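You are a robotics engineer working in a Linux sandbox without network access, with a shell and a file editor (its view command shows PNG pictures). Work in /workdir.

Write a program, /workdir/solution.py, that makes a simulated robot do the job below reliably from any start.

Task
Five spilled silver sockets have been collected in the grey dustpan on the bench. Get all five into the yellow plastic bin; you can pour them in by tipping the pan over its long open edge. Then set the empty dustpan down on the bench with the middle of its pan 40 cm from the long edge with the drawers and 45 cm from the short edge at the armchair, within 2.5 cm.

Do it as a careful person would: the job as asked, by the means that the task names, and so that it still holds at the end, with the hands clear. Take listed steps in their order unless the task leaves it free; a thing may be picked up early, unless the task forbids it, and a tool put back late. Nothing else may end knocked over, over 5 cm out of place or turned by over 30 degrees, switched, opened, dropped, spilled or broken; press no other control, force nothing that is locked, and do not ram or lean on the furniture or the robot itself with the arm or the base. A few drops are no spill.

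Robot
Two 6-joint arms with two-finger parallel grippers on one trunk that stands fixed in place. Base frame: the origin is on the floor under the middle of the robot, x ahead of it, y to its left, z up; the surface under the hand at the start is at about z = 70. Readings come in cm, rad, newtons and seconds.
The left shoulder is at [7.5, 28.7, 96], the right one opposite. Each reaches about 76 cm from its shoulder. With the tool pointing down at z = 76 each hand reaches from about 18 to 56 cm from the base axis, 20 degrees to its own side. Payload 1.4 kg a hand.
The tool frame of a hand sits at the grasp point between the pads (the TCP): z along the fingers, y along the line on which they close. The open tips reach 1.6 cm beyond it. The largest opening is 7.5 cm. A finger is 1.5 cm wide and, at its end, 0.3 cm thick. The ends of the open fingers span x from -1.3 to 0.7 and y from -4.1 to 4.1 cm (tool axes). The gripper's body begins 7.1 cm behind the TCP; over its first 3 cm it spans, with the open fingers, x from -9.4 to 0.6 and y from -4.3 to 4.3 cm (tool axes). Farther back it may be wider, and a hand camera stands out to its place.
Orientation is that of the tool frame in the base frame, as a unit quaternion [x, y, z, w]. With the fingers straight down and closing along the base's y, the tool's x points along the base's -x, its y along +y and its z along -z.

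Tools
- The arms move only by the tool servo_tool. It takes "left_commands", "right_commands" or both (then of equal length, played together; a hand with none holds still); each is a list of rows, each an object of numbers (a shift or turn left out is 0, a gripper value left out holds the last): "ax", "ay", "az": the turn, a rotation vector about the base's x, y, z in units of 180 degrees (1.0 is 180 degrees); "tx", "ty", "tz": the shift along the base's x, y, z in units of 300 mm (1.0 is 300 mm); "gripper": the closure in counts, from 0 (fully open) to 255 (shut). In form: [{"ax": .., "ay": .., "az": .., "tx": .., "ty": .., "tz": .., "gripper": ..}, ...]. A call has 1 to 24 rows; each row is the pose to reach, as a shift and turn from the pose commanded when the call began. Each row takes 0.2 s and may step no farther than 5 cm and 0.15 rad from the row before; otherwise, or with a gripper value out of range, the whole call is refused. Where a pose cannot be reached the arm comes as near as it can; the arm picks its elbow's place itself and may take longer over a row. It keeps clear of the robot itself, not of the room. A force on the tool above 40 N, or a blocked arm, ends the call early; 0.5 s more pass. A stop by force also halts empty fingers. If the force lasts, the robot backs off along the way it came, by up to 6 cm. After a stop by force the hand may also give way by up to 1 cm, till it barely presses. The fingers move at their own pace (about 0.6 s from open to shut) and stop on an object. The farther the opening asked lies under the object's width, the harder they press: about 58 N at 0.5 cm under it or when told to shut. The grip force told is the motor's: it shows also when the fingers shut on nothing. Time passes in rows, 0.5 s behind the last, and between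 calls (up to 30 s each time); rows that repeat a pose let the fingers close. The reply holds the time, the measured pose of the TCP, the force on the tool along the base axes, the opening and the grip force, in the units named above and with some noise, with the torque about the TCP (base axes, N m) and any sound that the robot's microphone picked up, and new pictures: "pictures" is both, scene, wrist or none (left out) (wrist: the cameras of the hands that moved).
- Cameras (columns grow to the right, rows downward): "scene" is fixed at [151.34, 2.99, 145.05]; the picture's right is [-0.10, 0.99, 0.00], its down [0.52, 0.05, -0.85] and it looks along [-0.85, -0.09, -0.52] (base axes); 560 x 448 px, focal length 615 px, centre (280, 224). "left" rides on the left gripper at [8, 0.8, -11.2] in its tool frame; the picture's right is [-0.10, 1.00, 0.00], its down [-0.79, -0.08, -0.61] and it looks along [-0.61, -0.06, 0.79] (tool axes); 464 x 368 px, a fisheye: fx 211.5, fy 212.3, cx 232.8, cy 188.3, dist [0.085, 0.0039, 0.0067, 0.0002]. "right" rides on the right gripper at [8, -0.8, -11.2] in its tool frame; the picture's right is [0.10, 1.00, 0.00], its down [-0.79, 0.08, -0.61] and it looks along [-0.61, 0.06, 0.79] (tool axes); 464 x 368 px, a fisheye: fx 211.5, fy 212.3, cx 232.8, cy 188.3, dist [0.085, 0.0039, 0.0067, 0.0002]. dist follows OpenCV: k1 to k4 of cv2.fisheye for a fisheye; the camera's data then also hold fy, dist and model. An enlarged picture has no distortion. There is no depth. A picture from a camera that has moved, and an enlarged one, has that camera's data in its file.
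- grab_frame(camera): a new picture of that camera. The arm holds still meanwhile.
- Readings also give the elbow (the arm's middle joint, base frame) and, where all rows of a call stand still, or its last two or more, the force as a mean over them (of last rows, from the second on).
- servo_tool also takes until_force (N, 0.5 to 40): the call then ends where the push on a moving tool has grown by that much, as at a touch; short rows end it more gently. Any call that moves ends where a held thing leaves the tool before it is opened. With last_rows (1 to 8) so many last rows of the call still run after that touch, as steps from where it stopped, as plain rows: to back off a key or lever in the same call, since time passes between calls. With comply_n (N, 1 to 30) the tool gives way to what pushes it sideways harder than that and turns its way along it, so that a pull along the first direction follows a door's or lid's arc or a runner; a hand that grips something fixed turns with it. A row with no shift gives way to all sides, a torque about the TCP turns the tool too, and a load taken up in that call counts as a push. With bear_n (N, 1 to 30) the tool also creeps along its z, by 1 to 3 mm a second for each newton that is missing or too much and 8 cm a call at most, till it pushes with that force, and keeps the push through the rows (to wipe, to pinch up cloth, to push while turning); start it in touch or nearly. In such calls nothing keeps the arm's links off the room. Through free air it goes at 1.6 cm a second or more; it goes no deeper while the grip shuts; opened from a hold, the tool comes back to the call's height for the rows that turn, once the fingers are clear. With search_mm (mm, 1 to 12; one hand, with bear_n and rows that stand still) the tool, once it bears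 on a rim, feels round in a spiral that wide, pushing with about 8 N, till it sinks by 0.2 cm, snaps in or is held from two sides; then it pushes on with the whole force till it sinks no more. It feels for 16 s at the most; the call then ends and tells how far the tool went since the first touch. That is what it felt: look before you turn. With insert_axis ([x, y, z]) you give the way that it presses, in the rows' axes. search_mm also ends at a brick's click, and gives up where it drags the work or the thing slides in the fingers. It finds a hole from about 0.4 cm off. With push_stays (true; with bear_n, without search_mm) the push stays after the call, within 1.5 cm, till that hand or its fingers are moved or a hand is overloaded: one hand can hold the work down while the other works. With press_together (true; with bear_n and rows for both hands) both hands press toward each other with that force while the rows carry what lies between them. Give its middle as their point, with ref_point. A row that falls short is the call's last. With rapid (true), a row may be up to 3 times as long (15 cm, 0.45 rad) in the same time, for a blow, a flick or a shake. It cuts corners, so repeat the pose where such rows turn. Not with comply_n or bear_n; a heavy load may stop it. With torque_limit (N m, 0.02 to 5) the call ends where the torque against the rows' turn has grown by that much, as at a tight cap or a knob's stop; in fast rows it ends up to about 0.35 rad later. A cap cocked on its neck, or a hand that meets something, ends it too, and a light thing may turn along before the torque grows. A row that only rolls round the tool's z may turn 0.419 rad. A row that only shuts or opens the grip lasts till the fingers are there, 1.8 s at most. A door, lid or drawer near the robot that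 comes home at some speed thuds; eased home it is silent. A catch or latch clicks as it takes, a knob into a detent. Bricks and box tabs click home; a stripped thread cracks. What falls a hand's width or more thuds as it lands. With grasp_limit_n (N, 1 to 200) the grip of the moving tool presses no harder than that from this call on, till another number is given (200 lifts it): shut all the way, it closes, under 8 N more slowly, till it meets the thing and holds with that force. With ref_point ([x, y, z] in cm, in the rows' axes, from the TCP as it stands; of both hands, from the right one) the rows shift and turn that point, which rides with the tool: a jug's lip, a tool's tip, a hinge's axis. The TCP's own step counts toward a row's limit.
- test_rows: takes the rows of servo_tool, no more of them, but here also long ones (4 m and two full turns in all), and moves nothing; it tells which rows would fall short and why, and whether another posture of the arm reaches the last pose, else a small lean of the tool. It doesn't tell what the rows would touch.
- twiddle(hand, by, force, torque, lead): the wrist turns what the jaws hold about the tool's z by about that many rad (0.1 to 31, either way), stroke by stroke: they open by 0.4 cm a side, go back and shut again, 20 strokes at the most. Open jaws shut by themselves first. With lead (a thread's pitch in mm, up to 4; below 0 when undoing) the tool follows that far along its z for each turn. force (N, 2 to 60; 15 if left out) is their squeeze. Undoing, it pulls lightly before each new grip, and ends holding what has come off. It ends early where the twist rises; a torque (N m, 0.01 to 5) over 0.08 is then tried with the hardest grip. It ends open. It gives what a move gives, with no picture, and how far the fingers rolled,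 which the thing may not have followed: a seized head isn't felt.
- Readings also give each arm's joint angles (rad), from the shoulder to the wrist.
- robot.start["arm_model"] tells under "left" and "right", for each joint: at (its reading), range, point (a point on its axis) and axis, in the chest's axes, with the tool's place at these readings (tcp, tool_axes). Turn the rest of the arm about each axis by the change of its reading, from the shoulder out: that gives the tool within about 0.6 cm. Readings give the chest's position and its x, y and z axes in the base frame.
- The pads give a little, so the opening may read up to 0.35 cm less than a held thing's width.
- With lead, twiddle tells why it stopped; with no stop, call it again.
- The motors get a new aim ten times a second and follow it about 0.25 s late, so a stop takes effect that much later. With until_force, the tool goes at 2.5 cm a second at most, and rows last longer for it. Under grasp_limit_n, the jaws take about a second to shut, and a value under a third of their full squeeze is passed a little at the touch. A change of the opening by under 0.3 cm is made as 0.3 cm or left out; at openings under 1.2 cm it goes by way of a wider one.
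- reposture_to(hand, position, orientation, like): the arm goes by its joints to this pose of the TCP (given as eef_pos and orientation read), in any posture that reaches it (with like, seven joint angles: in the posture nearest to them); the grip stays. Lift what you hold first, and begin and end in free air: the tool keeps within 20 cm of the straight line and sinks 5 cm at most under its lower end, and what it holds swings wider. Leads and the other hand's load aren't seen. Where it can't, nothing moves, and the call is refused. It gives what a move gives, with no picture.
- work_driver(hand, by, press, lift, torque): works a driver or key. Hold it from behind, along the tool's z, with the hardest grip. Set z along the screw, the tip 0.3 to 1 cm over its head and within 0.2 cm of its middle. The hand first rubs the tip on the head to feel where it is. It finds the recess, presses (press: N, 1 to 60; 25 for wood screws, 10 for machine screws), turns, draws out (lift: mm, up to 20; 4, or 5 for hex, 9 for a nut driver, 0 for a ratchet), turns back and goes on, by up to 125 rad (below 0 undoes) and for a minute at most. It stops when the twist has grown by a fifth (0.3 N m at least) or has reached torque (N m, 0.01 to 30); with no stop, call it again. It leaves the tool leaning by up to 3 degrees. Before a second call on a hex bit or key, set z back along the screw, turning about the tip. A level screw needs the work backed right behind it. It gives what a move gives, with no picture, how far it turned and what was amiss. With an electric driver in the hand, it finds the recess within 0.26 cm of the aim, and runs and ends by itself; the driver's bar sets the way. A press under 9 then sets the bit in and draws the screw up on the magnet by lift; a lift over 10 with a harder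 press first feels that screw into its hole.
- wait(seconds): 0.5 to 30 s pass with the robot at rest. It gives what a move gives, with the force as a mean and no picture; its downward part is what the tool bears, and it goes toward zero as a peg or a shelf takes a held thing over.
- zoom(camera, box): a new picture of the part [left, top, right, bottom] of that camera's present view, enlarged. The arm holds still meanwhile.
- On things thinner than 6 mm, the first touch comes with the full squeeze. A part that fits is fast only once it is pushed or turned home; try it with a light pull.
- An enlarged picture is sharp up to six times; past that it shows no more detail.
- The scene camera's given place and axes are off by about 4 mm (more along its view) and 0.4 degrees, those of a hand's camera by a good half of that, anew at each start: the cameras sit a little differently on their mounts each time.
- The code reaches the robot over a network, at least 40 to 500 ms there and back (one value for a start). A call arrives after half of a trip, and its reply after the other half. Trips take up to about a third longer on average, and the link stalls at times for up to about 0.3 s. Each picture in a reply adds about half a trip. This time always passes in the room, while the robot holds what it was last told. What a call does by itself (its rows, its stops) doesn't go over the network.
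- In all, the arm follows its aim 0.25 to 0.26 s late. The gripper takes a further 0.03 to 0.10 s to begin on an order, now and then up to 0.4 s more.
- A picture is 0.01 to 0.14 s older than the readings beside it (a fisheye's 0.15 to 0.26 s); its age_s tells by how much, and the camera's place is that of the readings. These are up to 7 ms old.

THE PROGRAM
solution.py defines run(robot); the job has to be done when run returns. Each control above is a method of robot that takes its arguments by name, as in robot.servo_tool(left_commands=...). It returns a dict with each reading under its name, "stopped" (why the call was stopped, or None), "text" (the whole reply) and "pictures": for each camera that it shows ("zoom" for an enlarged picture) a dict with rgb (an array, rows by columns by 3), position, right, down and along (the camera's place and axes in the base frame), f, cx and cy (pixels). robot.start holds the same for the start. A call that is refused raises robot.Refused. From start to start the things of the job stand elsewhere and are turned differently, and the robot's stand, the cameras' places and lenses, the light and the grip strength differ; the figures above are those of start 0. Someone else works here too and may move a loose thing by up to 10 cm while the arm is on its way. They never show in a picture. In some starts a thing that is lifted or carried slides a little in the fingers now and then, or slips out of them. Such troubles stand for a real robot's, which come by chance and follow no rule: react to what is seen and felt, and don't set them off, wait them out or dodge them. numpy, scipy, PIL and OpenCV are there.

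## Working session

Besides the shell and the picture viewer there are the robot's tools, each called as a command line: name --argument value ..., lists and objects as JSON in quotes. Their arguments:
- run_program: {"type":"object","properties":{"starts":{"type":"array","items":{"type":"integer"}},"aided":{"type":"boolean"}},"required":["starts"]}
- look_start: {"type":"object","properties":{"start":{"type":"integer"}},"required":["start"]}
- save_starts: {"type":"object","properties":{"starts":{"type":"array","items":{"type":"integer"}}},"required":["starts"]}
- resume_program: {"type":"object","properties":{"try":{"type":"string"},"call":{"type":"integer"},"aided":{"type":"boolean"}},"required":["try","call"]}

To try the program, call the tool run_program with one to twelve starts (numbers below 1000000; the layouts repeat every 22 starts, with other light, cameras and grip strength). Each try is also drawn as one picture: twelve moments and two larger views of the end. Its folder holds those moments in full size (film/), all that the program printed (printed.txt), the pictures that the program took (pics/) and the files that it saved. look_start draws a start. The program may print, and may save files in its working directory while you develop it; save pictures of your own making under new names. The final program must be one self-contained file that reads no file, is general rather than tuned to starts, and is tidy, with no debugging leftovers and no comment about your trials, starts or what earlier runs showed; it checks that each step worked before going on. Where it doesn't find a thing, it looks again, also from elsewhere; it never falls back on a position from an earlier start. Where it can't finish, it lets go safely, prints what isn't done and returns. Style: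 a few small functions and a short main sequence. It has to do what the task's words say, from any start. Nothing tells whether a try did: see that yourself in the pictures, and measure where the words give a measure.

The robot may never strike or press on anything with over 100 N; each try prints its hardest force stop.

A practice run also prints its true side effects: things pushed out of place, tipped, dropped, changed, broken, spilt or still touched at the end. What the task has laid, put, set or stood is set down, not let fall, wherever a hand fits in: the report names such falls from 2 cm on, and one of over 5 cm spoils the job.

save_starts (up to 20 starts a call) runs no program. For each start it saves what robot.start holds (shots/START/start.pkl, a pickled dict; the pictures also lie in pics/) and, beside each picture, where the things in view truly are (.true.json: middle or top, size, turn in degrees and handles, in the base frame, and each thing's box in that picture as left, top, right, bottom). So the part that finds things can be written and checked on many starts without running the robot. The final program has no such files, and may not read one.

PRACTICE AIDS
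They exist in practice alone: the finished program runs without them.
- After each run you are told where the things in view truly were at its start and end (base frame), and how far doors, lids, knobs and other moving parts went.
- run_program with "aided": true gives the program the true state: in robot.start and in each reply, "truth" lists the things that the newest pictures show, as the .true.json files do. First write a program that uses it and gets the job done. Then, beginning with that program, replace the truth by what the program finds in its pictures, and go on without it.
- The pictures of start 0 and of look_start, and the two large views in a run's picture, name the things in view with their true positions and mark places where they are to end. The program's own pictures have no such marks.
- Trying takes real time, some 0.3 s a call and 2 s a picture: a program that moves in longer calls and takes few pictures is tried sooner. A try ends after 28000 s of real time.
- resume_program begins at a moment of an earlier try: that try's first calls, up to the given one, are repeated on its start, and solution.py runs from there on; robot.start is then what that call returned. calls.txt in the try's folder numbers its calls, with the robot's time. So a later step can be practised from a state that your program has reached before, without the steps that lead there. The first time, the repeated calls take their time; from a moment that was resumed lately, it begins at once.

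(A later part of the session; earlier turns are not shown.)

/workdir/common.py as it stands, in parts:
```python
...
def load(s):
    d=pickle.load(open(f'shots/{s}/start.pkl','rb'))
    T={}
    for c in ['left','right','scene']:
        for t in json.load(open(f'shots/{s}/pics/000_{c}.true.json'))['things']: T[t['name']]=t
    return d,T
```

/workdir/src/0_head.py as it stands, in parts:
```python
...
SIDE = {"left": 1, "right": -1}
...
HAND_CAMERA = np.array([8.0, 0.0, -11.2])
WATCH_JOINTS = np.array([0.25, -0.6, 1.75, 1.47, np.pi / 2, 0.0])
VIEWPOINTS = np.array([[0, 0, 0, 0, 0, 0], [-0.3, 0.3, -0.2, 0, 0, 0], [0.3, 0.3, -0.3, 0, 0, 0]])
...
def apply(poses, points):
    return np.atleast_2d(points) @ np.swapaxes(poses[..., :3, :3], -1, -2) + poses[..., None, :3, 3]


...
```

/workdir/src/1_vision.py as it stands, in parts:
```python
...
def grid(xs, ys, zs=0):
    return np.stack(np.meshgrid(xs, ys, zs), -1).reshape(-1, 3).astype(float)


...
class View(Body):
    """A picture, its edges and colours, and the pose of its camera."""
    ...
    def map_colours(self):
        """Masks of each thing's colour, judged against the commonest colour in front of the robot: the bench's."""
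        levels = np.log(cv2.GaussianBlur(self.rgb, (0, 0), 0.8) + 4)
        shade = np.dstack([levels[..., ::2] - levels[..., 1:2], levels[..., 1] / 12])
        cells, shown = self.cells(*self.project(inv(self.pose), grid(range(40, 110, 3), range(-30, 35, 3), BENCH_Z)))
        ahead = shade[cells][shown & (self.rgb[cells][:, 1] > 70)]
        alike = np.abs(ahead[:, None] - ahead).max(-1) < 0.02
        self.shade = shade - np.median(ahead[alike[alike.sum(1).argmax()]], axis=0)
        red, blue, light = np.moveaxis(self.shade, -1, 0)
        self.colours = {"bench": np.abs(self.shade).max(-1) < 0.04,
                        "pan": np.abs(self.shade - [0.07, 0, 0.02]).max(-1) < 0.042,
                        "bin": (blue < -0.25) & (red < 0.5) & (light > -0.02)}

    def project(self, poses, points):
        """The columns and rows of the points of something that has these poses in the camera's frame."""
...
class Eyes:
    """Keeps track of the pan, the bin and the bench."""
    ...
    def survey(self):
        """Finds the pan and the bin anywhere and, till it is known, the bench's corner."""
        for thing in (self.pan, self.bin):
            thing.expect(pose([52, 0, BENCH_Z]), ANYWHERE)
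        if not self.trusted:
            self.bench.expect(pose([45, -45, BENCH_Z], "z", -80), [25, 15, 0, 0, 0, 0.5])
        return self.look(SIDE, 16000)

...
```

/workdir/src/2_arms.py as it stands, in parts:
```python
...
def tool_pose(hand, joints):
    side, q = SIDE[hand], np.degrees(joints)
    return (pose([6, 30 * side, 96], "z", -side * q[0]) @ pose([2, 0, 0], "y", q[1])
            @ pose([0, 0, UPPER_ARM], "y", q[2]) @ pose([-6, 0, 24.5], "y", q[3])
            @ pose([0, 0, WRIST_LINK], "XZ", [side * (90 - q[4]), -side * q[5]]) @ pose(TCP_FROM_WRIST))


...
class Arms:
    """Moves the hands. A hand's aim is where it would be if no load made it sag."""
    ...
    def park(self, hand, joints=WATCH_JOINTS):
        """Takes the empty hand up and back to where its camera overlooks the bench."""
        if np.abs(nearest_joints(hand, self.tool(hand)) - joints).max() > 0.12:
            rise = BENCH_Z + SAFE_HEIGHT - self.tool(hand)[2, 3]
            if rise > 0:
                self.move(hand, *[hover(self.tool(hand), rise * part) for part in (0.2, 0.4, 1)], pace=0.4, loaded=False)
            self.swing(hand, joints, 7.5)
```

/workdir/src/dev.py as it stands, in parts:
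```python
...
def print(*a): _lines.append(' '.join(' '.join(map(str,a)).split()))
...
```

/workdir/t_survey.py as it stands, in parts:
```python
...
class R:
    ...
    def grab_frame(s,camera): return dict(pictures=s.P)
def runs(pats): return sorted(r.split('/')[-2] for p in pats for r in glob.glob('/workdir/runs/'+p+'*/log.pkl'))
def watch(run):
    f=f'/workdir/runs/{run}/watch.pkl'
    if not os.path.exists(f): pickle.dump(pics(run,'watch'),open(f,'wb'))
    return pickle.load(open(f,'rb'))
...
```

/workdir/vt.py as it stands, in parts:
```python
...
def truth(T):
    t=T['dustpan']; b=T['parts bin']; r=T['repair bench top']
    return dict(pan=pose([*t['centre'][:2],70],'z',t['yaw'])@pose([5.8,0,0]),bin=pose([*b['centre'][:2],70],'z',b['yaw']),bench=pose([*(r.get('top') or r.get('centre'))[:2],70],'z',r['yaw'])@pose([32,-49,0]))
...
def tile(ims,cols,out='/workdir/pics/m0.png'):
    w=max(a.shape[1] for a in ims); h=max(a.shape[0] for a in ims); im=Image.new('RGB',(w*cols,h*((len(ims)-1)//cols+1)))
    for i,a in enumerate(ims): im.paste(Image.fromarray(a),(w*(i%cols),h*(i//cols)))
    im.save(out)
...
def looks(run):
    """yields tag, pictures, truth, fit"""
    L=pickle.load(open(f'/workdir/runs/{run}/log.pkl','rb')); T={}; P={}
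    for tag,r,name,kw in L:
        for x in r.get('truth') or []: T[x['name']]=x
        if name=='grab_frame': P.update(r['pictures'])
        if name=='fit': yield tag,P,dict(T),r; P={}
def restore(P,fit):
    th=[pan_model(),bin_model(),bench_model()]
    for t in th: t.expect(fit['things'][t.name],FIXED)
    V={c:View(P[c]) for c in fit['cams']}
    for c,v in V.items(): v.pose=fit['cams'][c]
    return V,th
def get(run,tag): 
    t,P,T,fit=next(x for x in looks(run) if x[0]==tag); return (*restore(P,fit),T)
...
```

```bash
cd /workdir && cat build.sh src/dev.py src/dev_eyes.py summ.py t_survey.py vt.py; ls runs
```

```text
#!/bin/bash
cd /workdir/src
case $1 in
aid) cat 0_head.py 2_arms.py 3_plan.py aid_main.py dev.py;;
dev) cat [0-9]_*.py dev.py dev_eyes.py;;
final) cat [0-9]_*.py;;
esac > ../solution.py


# ---------------------------------------------------------------- development harness
import pickle, traceback, time
np.set_printoptions(precision=2,suppress=True,linewidth=200)
_V=np.array([[x,y,z] for x in (-22.95,11.35) for y in (-12.25,12.25) for z in (0,6.4)])
def true_pose(t):
    if t['tilt']==0 and t['foot_top_z'][0]<70.05: return pose([*t['centre'][:2],70],'z',t['yaw'])@pose([5.8,0,0])
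    def mk(x):
        X=pose([0,0,0],'ZYX',x); X[:3,3]=t['handles'][0]-X[:3,:3]@[-17.63,0,4.9]; return X
    def res(x):
        X=mk(x); W=apply(X,_V)
        return np.r_[W.mean(0)-t['centre'],W[:,2].min()-t['foot_top_z'][0],W[:,2].max()-t['foot_top_z'][1],.1*(np.degrees(np.arccos(min(1,X[2,2])))-t['tilt']),.1*((x[0]-t['yaw']+180)%360-180)]
    return mk(min((least_squares(res,[t['yaw'],p,r]) for p in (-10,20) for r in (-15,15)),key=lambda o:o.cost).x)
def fmt(X): return str(X[:3,3].round(1))+str(Rotation.from_matrix(X[:3,:3]).as_euler('ZYX',degrees=True).round(1))
_lines=[]
def print(*a): _lines.append(' '.join(' '.join(map(str,a)).split()))
class Spy:
    def __init__(s,robot):
        s.r=robot; s.start=robot.start; s.Refused=robot.Refused; s.T={}; s.tag='start'; s.log=[]; s.n=-1; s.take('start',{},robot.start)
    def take(s,name,kw,r):
        s.n+=1
        for t in r.get('truth') or []: s.T[t['name']]=t
        s.log.append((s.tag if s.tag!='start' or name=='start' else str(s.n),r,name,kw))
        if name=='servo_tool':
            h='left' if 'left_commands' in kw else 'right'
            extra=[l[:200] for l in r['text'].split('\n') if not l.startswith(('left_','right_','chest','clock')) and 'joints allow' not in l]
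            print(f'#{s.n}',h,len(kw[h+'_commands']),'t',r['clock'],np.round(r[h+'_eef_pos'],1),'F',np.round(r[h+'_force']).astype(int),'open',r[h+'_opening'],*extra)
        return r
    def __getattr__(s,name): return lambda **kw: s.take(name,kw,getattr(s.r,name)(**kw))
_main=main if 'main' in globals() else run
def run(robot):
    spy=Spy(robot)
    try: _main(spy)
    except Exception: _lines.append(traceback.format_exc()); __import__('builtins').print('CRASH')
    open('log.txt','w').write('\n'.join(_lines)+'\n'); pickle.dump(spy.log,open('log.pkl','wb'))
_look=Eyes.look
def _spy_look(s,hands,effort):
    s.robot.looks=getattr(s.robot,'__dict__',{}).get('looks',-1)+1; s.robot.tag='watch' if s.robot.looks==0 else f'L{s.robot.looks}'
    ok=_look(s,hands,effort); T=s.robot.T; D=[1,1,1,57.3,57.3,57.3]
    s.robot.log.append((s.robot.tag,dict(pictures={},things={t.name:t.pose for t in s.things},cams={c:v.pose for c,v in s.views.items()}),'fit',{}))
    e=[]
    if 'dustpan' in T: e=['ERR',(difference(true_pose(T['dustpan']),s.pan.pose)*D).round(1),(s.bin.pose[:2,3]-T['parts bin']['centre'][:2]).round(1)]
    print('  ',s.robot.tag,'ok' if ok else 'NOTSEEN','pan',fmt(s.pan.pose),'bin',s.bin.pose[:2,3].round(1),round(heading(s.bin.pose)),[[int(v.support(t).sum()) for v in s.views.values()] for t in s.things[:2]],*e,*(['goal',s.goal()[:2].round(1),'corner',s.corner_shows()] if effort>5000 else []))
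    return ok
Eyes.look=_spy_look
_as_read=Eyes.as_read
def _spy_read(s,hand):
    X=_as_read(s,hand); r=next(r for t,r,n,k in s.robot.log[::-1] if n=='servo_tool'); t=frame(r[hand+'_eef_pos'],Rotation.from_quat(r[hand+'_orientation']))
    print('   toolerr',(difference(t,inv(X)@t)*[1,1,1,57.3,57.3,57.3]).round(1)); return X
Eyes.as_read=_spy_read
import sys,glob,re,pickle,numpy as np
np.set_printoptions(precision=1,suppress=True,linewidth=200)
for run in sorted(r for p in sys.argv[1:] for r in glob.glob(f'/workdir/runs/{p}*')):
    try: t=open(run+'/log.txt').read()
    except FileNotFoundError: print(run,'no log'); continue
    E=np.array([[float(x) for x in m.split()] for m in re.findall(r'ok pan.*ERR \[([^\]]*)\]',t)]).reshape(-1,6)
    if len(E): E=E-E[0]; e=f'maxerr {np.linalg.norm(E[:,:3],axis=1).max():.1f}cm {np.linalg.norm(E[:,3:],axis=1).max():.0f}deg'
    else: e=''
    L=pickle.load(open(run+'/log.pkl','rb')); T={}
    for tag,r,n,k in L:
        for x in r.get('truth') or []: T[x['name']]=x
    if T:
        rot=lambda a:np.array([[np.cos(a),-np.sin(a)],[np.sin(a),np.cos(a)]]); d=T['dustpan']; b=T['parts bin']; r=T['repair bench top']
        mid=d['centre'][:2]+rot(np.radians(d['yaw']))@[5.8,0]; R=rot(np.radians(r['yaw'])); e+=f" goalerr {R.T@(mid-(r.get('top') or r['centre'])[:2])-[-13,-9]}"
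    print(run.split('/')[-1],e,'grasps',t.count('toolerr')//2,'thuds',t.count('thud'),'notseen',t.count('NOTSEEN'),'reach',t.count('out of reach'),'tool',*[' '.join(m.split()) for m in re.findall(r'toolerr (.*)',t)[1:2]])
    for l in t.split('\n'):
        if l and not re.match(r'#|L\d|watch|toolerr| ',l): print('    ',l[:160])
exec(open('/workdir/vt.py').read())
class R:
    def __init__(s,P): s.P=P
    def grab_frame(s,camera): return dict(pictures=s.P)
def runs(pats): return sorted(r.split('/')[-2] for p in pats for r in glob.glob('/workdir/runs/'+p+'*/log.pkl'))
def watch(run):
    f=f'/workdir/runs/{run}/watch.pkl'
    if not os.path.exists(f): pickle.dump(pics(run,'watch'),open(f,'wb'))
    return pickle.load(open(f,'rb'))
if __name__=='__main__':
  for run in runs(sys.argv[1:]):
    P,T=watch(run); G=truth(T or load(int(run.split('start')[1])%22)[1]); e=Eyes(R(P)); ok=e.survey(); V=list(e.views.values()); th=e.things
    E=[err(G[t.name],t.pose) for t in th]
    goal=apply(inv(th[0].pose)@th[2].pose,GOAL_ON_BENCH)[0,:2]-apply(inv(G['pan'])@G['bench'],GOAL_ON_BENCH)[0,:2]
    print(*' '.join(map(str,[run,ok,*[e.round(1) for e in E[:2]],'goal',goal.round(1),np.array([[v.support(t).sum() for v in V] for t in th]).tolist(),[int(v.support(th[2])[-15:].sum()) for v in V],'BAD'*int(np.abs(E).max()>2.5)])).split())
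import time,sys
exec(open('/workdir/src/0_head.py').read()+open('/workdir/src/1_vision.py').read())
from data import pics
from common import load
from PIL import Image
np.set_printoptions(precision=2,suppress=True,linewidth=220)
def truth(T):
    t=T['dustpan']; b=T['parts bin']; r=T['repair bench top']
    return dict(pan=pose([*t['centre'][:2],70],'z',t['yaw'])@pose([5.8,0,0]),bin=pose([*b['centre'][:2],70],'z',b['yaw']),bench=pose([*(r.get('top') or r.get('centre'))[:2],70],'z',r['yaw'])@pose([32,-49,0]))
def draw(v,things,sc=1,crop=None):
    im=cv2.resize(np.ascontiguousarray(v.picture['rgb']),None,fx=sc,fy=sc,interpolation=cv2.INTER_CUBIC)
    for t in things:
        X=inv(v.pose)@t.pose; _,_,w=v.outline(t,X); ok=v.support(t)
        for p,wi,o in zip((np.transpose(v.project(X,t.edges[:,0]))+.5)*sc-.5,w,ok):
            if wi>0: cv2.circle(im,tuple(np.rint(p).astype(int)),1,(0,255,0) if o else (255,0,0),-1)
    return im
def tile(ims,cols,out='/workdir/pics/m0.png'):
    w=max(a.shape[1] for a in ims); h=max(a.shape[0] for a in ims); im=Image.new('RGB',(w*cols,h*((len(ims)-1)//cols+1)))
    for i,a in enumerate(ims): im.paste(Image.fromarray(a),(w*(i%cols),h*(i//cols)))
    im.save(out)
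def err(A,B): d=difference(A,B); return np.r_[d[:2],np.degrees(d[5])]
import pickle,glob,os
_s=open('/workdir/src/dev.py').read(); exec(_s[_s.index('_V='):_s.index('_lines=')])
def looks(run):
    """yields tag, pictures, truth, fit"""
    L=pickle.load(open(f'/workdir/runs/{run}/log.pkl','rb')); T={}; P={}
    for tag,r,name,kw in L:
        for x in r.get('truth') or []: T[x['name']]=x
        if name=='grab_frame': P.update(r['pictures'])
        if name=='fit': yield tag,P,dict(T),r; P={}
def restore(P,fit):
    th=[pan_model(),bin_model(),bench_model()]
    for t in th: t.expect(fit['things'][t.name],FIXED)
    V={c:View(P[c]) for c in fit['cams']}
    for c,v in V.items(): v.pose=fit['cams'][c]
    return V,th
def get(run,tag): 
    t,P,T,fit=next(x for x in looks(run) if x[0]==tag); return (*restore(P,fit),T)
def crop(v,th,X,sc=2,w=440,h=360):
    im=draw(v,th,sc); c=(np.transpose(v.project(inv(v.pose),np.atleast_2d(X)))[0]*sc).astype(int).clip(0,im.shape[1::-1]); im=np.pad(im,((h,h),(w,w),(0,0))); return im[c[1]+h//2:c[1]+h//2+h,c[0]+w//2:c[0]+w//2+w]
003_start0
003_start19
003_start22
004_start0
005_start3
006_start13
007_start3
008_start1
008_start13
008_start3
008_start7
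009_start0
009_start1
009_start11
009_start13
009_start2
009_start4
009_start7
009_start8
010_start0
010_start11
010_start19
011_start14
011_start19
011_start41
011_start5
011_start6
011_start7
012_start11
012_start41
012_start6
013_start44
013_start45
013_start46
013_start47
013_start52
013_start53
013_start56
013_start57
013_start58
013_start61
013_start64
013_start65
```

```bash
cd /workdir && cat data.py common.py; ls runs/013_start61 runs/013_start61/pics | head -40; nproc; free -m
```

```text
import pickle,glob
def pics(run,tag,nth=0):
    L=pickle.load(open(f'/workdir/runs/{run}/log.pkl','rb')); out={}; T={}; k=-1; last=None
    for t,r,name,kw in L:
        if t==tag and last!=tag: k+=1
        last=t
        if k>nth or (k==nth and (t!=tag or name=='servo_tool')): break
        for x in r.get('truth') or []: T[x['name']]=x
        if t==tag and k==nth: out.update(r['pictures'])
    return out,T
import pickle, json, glob, numpy as np
def load(s):
    d=pickle.load(open(f'shots/{s}/start.pkl','rb'))
    T={}
    for c in ['left','right','scene']:
        for t in json.load(open(f'shots/{s}/pics/000_{c}.true.json'))['things']: T[t['name']]=t
    return d,T
runs/013_start61:
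calls.txt
film
film.png
log.pkl
log.txt
pics
printed.txt
solution.py
watch.pkl

runs/013_start61/pics:
000_left.json
000_left.png
000_right.json
000_right.png
000_scene.json
000_scene.png
003_scene.json
003_scene.png
004_left.json
004_left.png
005_right.json
005_right.png
009_scene.json
009_scene.png
010_left.json
010_left.png
011_right.json
011_right.png
013_scene.json
013_scene.png
014_left.json
014_left.png
015_right.json
015_right.png
022_scene.json
022_scene.png
023_left.json
023_left.png
2
               total        used        free      shared  buff/cache   available
Mem:            3984         340        3039          13         829        3644
Swap:              0           0           0
```

```bash
cd /workdir && cat > t_mask.py <<'E'
exec(open('/workdir/t_survey.py').read().split("if __name__")[0])
ims=[]
for run in sys.argv[1:]:
    P,T=watch(run)
    for c in ('scene','right'):
        v=View(P[c]); im=np.array(v.picture['rgb']); ims.append(im.copy())
        im[v.colours['bench']]=(im[v.colours['bench']]*.5+[0,120,0]).astype('uint8'); ims.append(im)
tile(ims,4)
E
python3 t_mask.py 013_start61 010_start0
```

```text
(no output)
```

View /workdir/pics/m0.png

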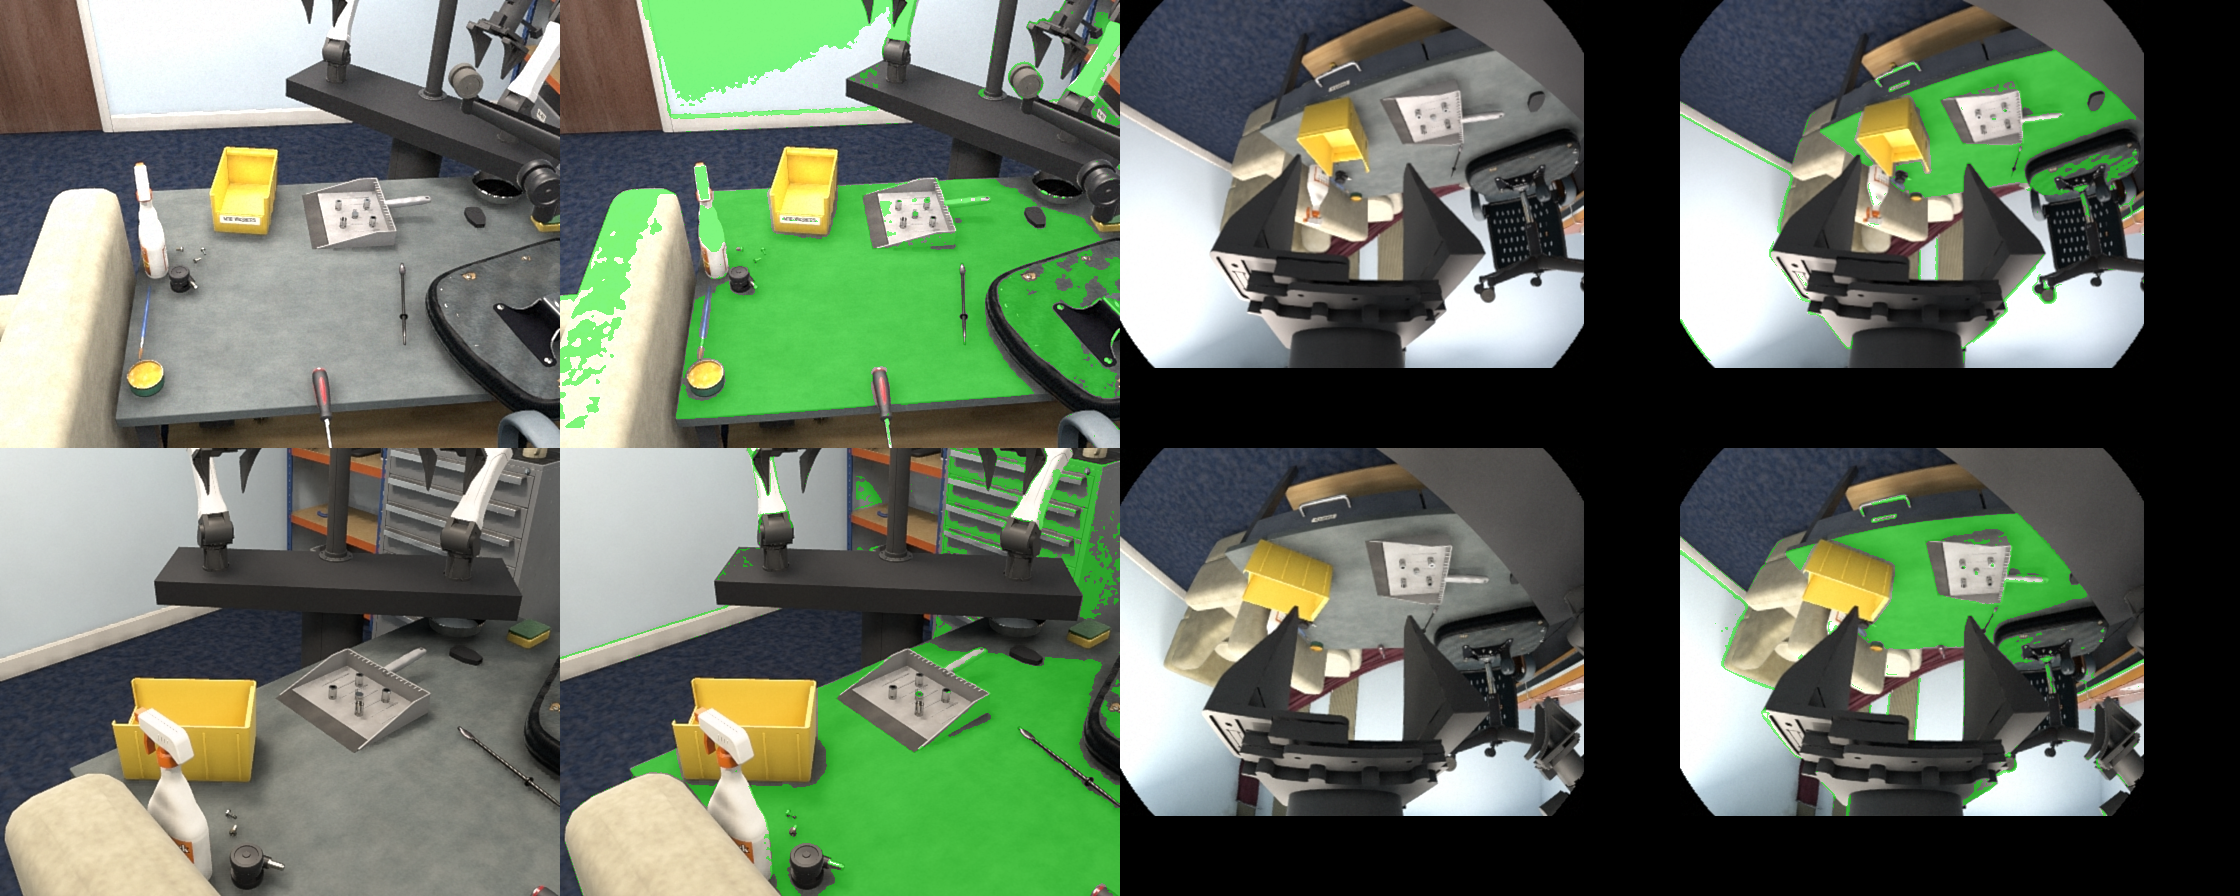

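```bash
cd /workdir && cat > src/x_peer.py <<'E'


def main(robot):
    arms=Arms(robot)
    PEER=np.array([-0.3,0.5,0.95,1.47,np.pi/2,-0.9])
    def shoot(tag,*cams):
        robot.tag=tag
        for c in cams: robot.grab_frame(camera=c)
    arms.park('left'); arms.park('right',PEER); shoot('watch','scene','left','right')
    arms.park('right',np.array([0.3,0.5,0.95,1.47,np.pi/2,0.9])); shoot('p2','right')
    arms.park('right',np.array([0.5,0.0,1.3,1.47,np.pi/2,0.3])); shoot('p3','right')
    arms.park('right'); shoot('p4','right')
E
cat > t_fk.py <<'E'
exec(open('/workdir/src/0_head.py').read()+open('/workdir/src/2_arms.py').read())
np.set_printoptions(precision=2,suppress=True)
for h,q in [('right',WATCH_JOINTS),('left',WATCH_JOINTS),('right',[-0.3,0.5,0.95,1.47,np.pi/2,-0.9]),('right',[0.3,0.5,0.95,1.47,np.pi/2,-0.9]),('right',[0.3,0.5,0.95,1.47,np.pi/2,0.9]),('right',[-0.3,0.0,1.3,1.47,np.pi/2,-0.6]),('right',[-0.3,0.1,1.2,1.47,1.9,-0.6]),('right',[-0.3,0.1,1.2,1.47,1.2,-0.6])]+[(h,WATCH_JOINTS+v) for h in SIDE for v in VIEWPOINTS[1:]]:
    X=tool_pose(h,q); print(h,np.array(q),'tcp',X[:3,3],'cam',apply(X,HAND_CAMERA)[0],'along',X[:3,:3]@[-.61,0,.79])
E
python3 t_fk.py; python3 - <<'E'
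exec(open('/workdir/vt.py').read())
for s in range(22):
    d,T=load(s); G=truth(T); print(s,'corner',G['bench'][:2,3].round(),'bin',G['bin'][:2,3].round(),'pan',G['pan'][:2,3].round(),'scene',np.round(d['pictures']['scene']['position']),[ (n,np.round(t.get('centre') or t.get('top')).tolist()) for n,t in T.items() if 'spray' in n or 'bottle' in n])
E
```

```text
right [ 0.25 -0.6   1.75  1.47  1.57  0.  ] tcp [ 20.68 -26.25 110.24] cam [  8.56 -29.35 115.97] along [ 0.89  0.23 -0.38]
left [ 0.25 -0.6   1.75  1.47  1.57  0.  ] tcp [ 20.68  26.25 110.24] cam [  8.56  29.35 115.97] along [ 0.89 -0.23 -0.38]
right [-0.3   0.5   0.95  1.47  1.57 -0.9 ] tcp [ 44.02 -45.38 104.03] cam [ 35.18 -49.2  113.87] along [ 0.66  0.3  -0.69]
right [ 0.3   0.5   0.95  1.47  1.57 -0.9 ] tcp [ 46.06 -21.22 104.03] cam [ 40.92 -29.37 113.87] along [ 0.38  0.62 -0.69]
right [0.3  0.5  0.95 1.47 1.57 0.9 ] tcp [ 44.02 -14.62 104.03] cam [ 35.18 -10.8  113.87] along [ 0.66 -0.3  -0.69]
right [-0.3   0.    1.3   1.47  1.57 -0.6 ] tcp [ 33.29 -41.05 111.02] cam [ 22.19 -42.34 119.06] along [ 0.82  0.11 -0.55]
right [-0.3   0.1   1.2   1.47  1.9  -0.6 ] tcp [ 33.67 -46.65 112.47] cam [ 23.42 -44.17 121.31] along [ 0.77 -0.16 -0.62]
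right [-0.3   0.1   1.2   1.47  1.2  -0.6 ] tcp [ 37.56 -35.88 111.1 ] cam [ 26.19 -41.02 116.91] along [ 0.84  0.38 -0.39]
left [-0.05 -0.3   1.55  1.47  1.57  0.  ] tcp [ 27.34  31.07 110.91] cam [ 15.47  30.47 117.86] along [ 0.88  0.04 -0.47]
left [ 0.55 -0.3   1.45  1.47  1.57  0.  ] tcp [ 24.98  18.37 113.67] cam [ 14.31  24.91 119.4 ] along [ 0.79 -0.48 -0.38]
right [-0.05 -0.3   1.55  1.47  1.57  0.  ] tcp [ 27.34 -31.07 110.91] cam [ 15.47 -30.47 117.86] along [ 0.88 -0.04 -0.47]
right [ 0.55 -0.3   1.45  1.47  1.57  0.  ] tcp [ 24.98 -18.37 113.67] cam [ 14.31 -24.91 119.4 ] along [ 0.79  0.48 -0.38]
0 corner [ 67. -46.] bin [ 62. -24.] pan [41.  6.] scene [151.   3. 145.] []
1 corner [ 67. -46.] bin [ 62. -23.] pan [41.  6.] scene [125.  74. 196.] []
2 corner [ 67. -46.] bin [ 59. -19.] pan [41.  6.] scene [125. -88. 172.] []
3 corner [ 71. -49.] bin [ 58. -20.] pan [45.  2.] scene [146.   3. 158.] []
4 corner [ 71. -49.] bin [ 61. -23.] pan [45.  2.] scene [ 85. -56. 176.] []
5 corner [ 71. -49.] bin [ 65. -24.] pan [45.  2.] scene [143.  -4. 160.] []
6 corner [ 67. -46.] bin [ 60. -21.] pan [41.  6.] scene [ 51. -69. 164.] []
7 corner [ 71. -42.] bin [ 62. -15.] pan [45.  9.] scene [150.  -2. 151.] []
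8 corner [ 71. -49.] bin [ 59. -23.] pan [45.  2.] scene [ 55.  76. 165.] []
9 corner [ 71. -49.] bin [ 64. -29.] pan [45.  2.] scene [149.   0. 155.] []
10 corner [ 71. -49.] bin [ 62. -24.] pan [45.  2.] scene [ 92.  65. 171.] []
11 corner [ 74. -46.] bin [ 61. -13.] pan [48.  6.] scene [ 29. -70. 151.] []
12 corner [ 67. -46.] bin [ 58. -24.] pan [41.  6.] scene [178. -12. 167.] []
13 corner [ 74. -53.] bin [ 66. -30.] pan [48. -1.] scene [173.  12. 183.] []
14 corner [ 74. -46.] bin [ 60. -17.] pan [48.  6.] scene [140. -21. 164.] []
15 corner [ 71. -49.] bin [ 60. -22.] pan [45.  2.] scene [141. -19. 161.] []
16 corner [ 67. -46.] bin [ 58. -19.] pan [41.  6.] scene [139.  -6. 161.] []
17 corner [ 74. -46.] bin [ 62. -19.] pan [48.  6.] scene [ 65.  95. 199.] []
18 corner [ 71. -49.] bin [ 60. -25.] pan [45.  2.] scene [151.  10. 151.] []
19 corner [ 30. -40.] bin [ 42. -11.] pan [48. 15.] scene [ 52. -36. 192.] []
20 corner [ 71. -49.] bin [ 62. -20.] pan [45.  2.] scene [140. -14. 162.] []
21 corner [ 71. -49.] bin [ 62. -22.] pan [45.  2.] scene [161.  -0. 193.] []
```

```bash
cd /workdir && rm src/x_peer.py && cat > t_light.py <<'E'
exec(open('/workdir/t_survey.py').read().split("if __name__")[0])
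for run in runs(['01']):
    P,T=watch(run); G=truth(T or load(int(run.split('start')[1])%22)[1]); e=Eyes(R(P)); e.survey(); out=[]
    for c,v in e.views.items():
        cells,shown=v.cells(*v.project(inv(v.pose)@G['bench'],grid(range(-80,-1,2),range(2,50,2))))
        s=v.shade[cells][shown]; s=s[np.abs(s[:,:2]).max(1)<.04]
        g=np.exp(12*(np.log(v.rgb[0,0,1]+4)/12-v.shade[0,0,2]))-4
        out.append(f"{c} g={g:.0f} {np.percentile(s[:,2],[2,98]).round(3)}")
    np.set_printoptions(precision=3); print(run,*out)
E
time python3 t_light.py
```

```text
010_start0 scene g=133 [-0.05  0.01] left g=160 [-0.06  0.04] right g=160 [-0.04  0.01]
010_start11 scene g=144 [-0.043  0.005] left g=141 [-0.069  0.008] right g=135 [-0.08   0.007]
010_start19 scene g=118 [-0.04   0.008] left g=131 [-0.068  0.005] right g=121 [-0.047  0.007]
011_start14 scene g=133 [-0.04  0.01] left g=131 [-0.071  0.007] right g=137 [-0.053  0.007]
011_start19 scene g=118 [-0.038  0.008] left g=131 [-0.066  0.005] right g=121 [-0.047  0.007]
011_start41 scene g=111 [-0.036  0.011] left g=140 [-0.075  0.005] right g=138 [-0.048  0.007]
011_start5 scene g=143 [-0.046  0.006] left g=143 [-0.07   0.006] right g=141 [-0.047  0.006]
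011_start6 scene g=119 [-0.049  0.006] left g=123 [-0.064  0.007] right g=138 [-0.099  0.005]
011_start7 scene g=138 [-0.042  0.006] left g=168 [-0.071  0.006] right g=174 [-0.038  0.006]
012_start11 scene g=144 [-0.042  0.005] left g=138 [-0.068  0.006] right g=134 [-0.045  0.007]
012_start41 scene g=114 [-0.036  0.01 ] left g=139 [-0.08   0.006] right g=138 [-0.047  0.007]
012_start6 scene g=120 [-0.049  0.006] left g=121 [-0.064  0.007] right g=136 [-0.06   0.005]
013_start45 scene g=122 [-0.046  0.008] left g=126 [-0.072  0.007] right g=123 [-0.054  0.007]
013_start46 scene g=132 [-0.051  0.006] left g=130 [-0.065  0.007] right g=137 [-0.043  0.006]
013_start52 scene g=122 [-0.039  0.013] left g=132 [-0.069  0.007] right g=126 [-0.046  0.005]
013_start53 scene g=122 [-0.044  0.009] left g=147 [-0.077  0.007] right g=131 [-0.054  0.007]
013_start56 scene g=138 [-0.045  0.008] left g=132 [-0.07   0.008] right g=119 [-0.049  0.008]
013_start57 scene g=130 [-0.039  0.047] left g=125 [-0.073  0.007] right g=122 [-0.049  0.007]
013_start58 scene g=115 [-0.046  0.009] left g=124 [-0.072  0.007] right g=136 [-0.048  0.007]
013_start61 scene g=169 [-0.053  0.033] left g=124 [-0.07   0.007] right g=150 [-0.053  0.008]
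013_start64 scene g=139 [-0.044  0.007] left g=148 [-0.069  0.007] right g=120 [-0.043  0.006]
013_start65 scene g=138 [-0.063  0.008] left g=142 [-0.067  0.007] right g=154 [-0.048  0.007]
real	1m11.199s
user	1m11.375s
sys	0m0.108s
```

```bash
cd /workdir && sed -i 's/"bench": np.abs(self.shade).max(-1) < 0.04,/"bench": (np.abs(self.shade).max(-1) < 0.04) \& (light < 0.02),/' src/1_vision.py && python3 t_survey.py 01 && cat > t_floor.py <<'E'
exec(open('/workdir/t_survey.py').read().split("if __name__")[0])
ims=[]
for run in runs(sys.argv[1:]):
    L=list(looks(run))
    if len(L)<8: continue
    for tag,P,T,fit in (L[0],L[-1]):
        V,th=restore(P,fit)
        for c,v in V.items():
            xs,ys=np.arange(-10,11,.25),np.arange(-12,12,.25)
            u,w=v.project(inv(v.pose)@th[0].pose,grid(xs,ys,1.0))
            im=cv2.remap(np.array(v.picture['rgb']),np.float32(u).reshape(len(ys),-1),np.float32(w).reshape(len(ys),-1),cv2.INTER_LINEAR); ims.append(cv2.resize(im,None,fx=1.8,fy=1.8))
tile(ims,12)
E
python3 t_floor.py 012 013
```

```text
010_start0 True [ 0.1 1. -0.4] [-0.4 1. -0.5] goal [-1. 0.1] [[87, 83, 77], [52, 56, 63], [18, 16, 26]] [1, 2, 5]
010_start11 True [-1. 0.1 0.4] [-0.8 0.2 0.1] goal [-0.2 0.1] [[79, 88, 64], [78, 56, 70], [19, 21, 40]] [0, 2, 15]
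010_start19 True [ 0.3 -0.3 -0.4] [0.2 0.1 0.6] goal [0.2 0. ] [[86, 77, 60], [70, 65, 73], [43, 37, 33]] [15, 12, 1]
011_start14 True [ 0.9 0.1 -0.2] [ 1. 0.2 -0.2] goal [0.3 0.3] [[85, 89, 75], [75, 70, 69], [34, 12, 38]] [7, 0, 15]
011_start19 True [ 0.6 -0.2 -0.3] [0.4 0.1 0.8] goal [ 0.1 -0. ] [[86, 77, 61], [70, 65, 68], [44, 37, 46]] [15, 12, 14]
011_start41 True [-0. -1. -0.] [ 0.3 -1. 0.4] goal [0. 0.3] [[82, 73, 54], [62, 63, 73], [38, 37, 46]] [10, 13, 14]
011_start5 True [-0.3 0.7 0.3] [-0.3 0.7 0.5] goal [0.4 0.2] [[86, 87, 77], [62, 61, 66], [27, 25, 37]] [6, 0, 12]
011_start6 True [-0.5 -0.4 -0.1] [-0.5 -0.6 0.2] goal [0.6 0.2] [[79, 82, 79], [55, 55, 64], [19, 25, 37]] [1, 1, 13]
011_start7 True [ 0.1 0. -0.2] [0.2 0.3 0.4] goal [0.3 0.3] [[86, 88, 79], [53, 66, 63], [30, 12, 39]] [5, 1, 15]
012_start11 True [-0.9 0.1 -0. ] [-0.8 0.2 0.3] goal [-0.6 0.2] [[77, 88, 72], [78, 57, 69], [18, 17, 41]] [0, 0, 15]
012_start41 True [ 0. -0.9 -0. ] [ 0.4 -1. 0.8] goal [0. 0.3] [[82, 71, 63], [63, 67, 71], [39, 43, 49]] [10, 12, 14]
012_start6 True [-0.4 -0.4 -0.3] [-0.4 -0.5 0.5] goal [0.4 0.2] [[79, 88, 79], [58, 58, 64], [17, 24, 34]] [1, 0, 10]
013_start45 True [ 0.3 0.2 -0.2] [0.2 0.2 0.2] goal [0.2 0.3] [[86, 84, 80], [63, 59, 74], [27, 17, 34]] [7, 0, 10]
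013_start46 True [-0.3 0.8 0.4] [-0.1 0.8 1.3] goal [ 0.4 -0. ] [[83, 85, 81], [66, 63, 62], [37, 10, 36]] [11, 0, 12]
013_start52 True [ 0.2 0.8 -0.6] [-0. 0.8 -0.2] goal [0.2 0.3] [[80, 86, 79], [57, 58, 77], [28, 27, 39]] [6, 7, 14]
013_start53 True [-0.4 0.1 0.7] [0.3 0.3 1.4] goal [ 1.2 -0.2] [[85, 78, 80], [41, 58, 70], [27, 18, 17]] [7, 10, 3]
013_start56 True [-0.5 -0. 0. ] [-0.6 0. 0.3] goal [-0.7 0.2] [[79, 86, 79], [63, 61, 75], [20, 17, 34]] [0, 7, 10]
013_start57 True [-0.1 0.1 -0.3] [0.2 0.2 0.7] goal [-1.3 0.2] [[88, 78, 78], [70, 61, 72], [21, 22, 23]] [0, 12, 2]
013_start58 True [-0.2 -0.2 -0.5] [-0.3 0. 0.3] goal [0.1 0.3] [[74, 85, 72], [57, 67, 67], [27, 12, 35]] [3, 1, 13]
013_start61 True [-0.7 0.6 0.1] [-1.1 0.6 0. ] goal [-0.4 -0. ] [[86, 78, 75], [70, 65, 68], [30, 13, 35]] [3, 0, 12]
013_start64 True [ 0.3 -0.1 -0.5] [-0. 0. -0.] goal [-0.6 0.4] [[76, 83, 73], [74, 60, 71], [27, 23, 39]] [0, 0, 14]
013_start65 True [-0. 0.9 0.1] [ 0. 1. -0.1] goal [0.1 0.3] [[84, 83, 75], [79, 64, 71], [33, 17, 40]] [11, 0, 15]
```

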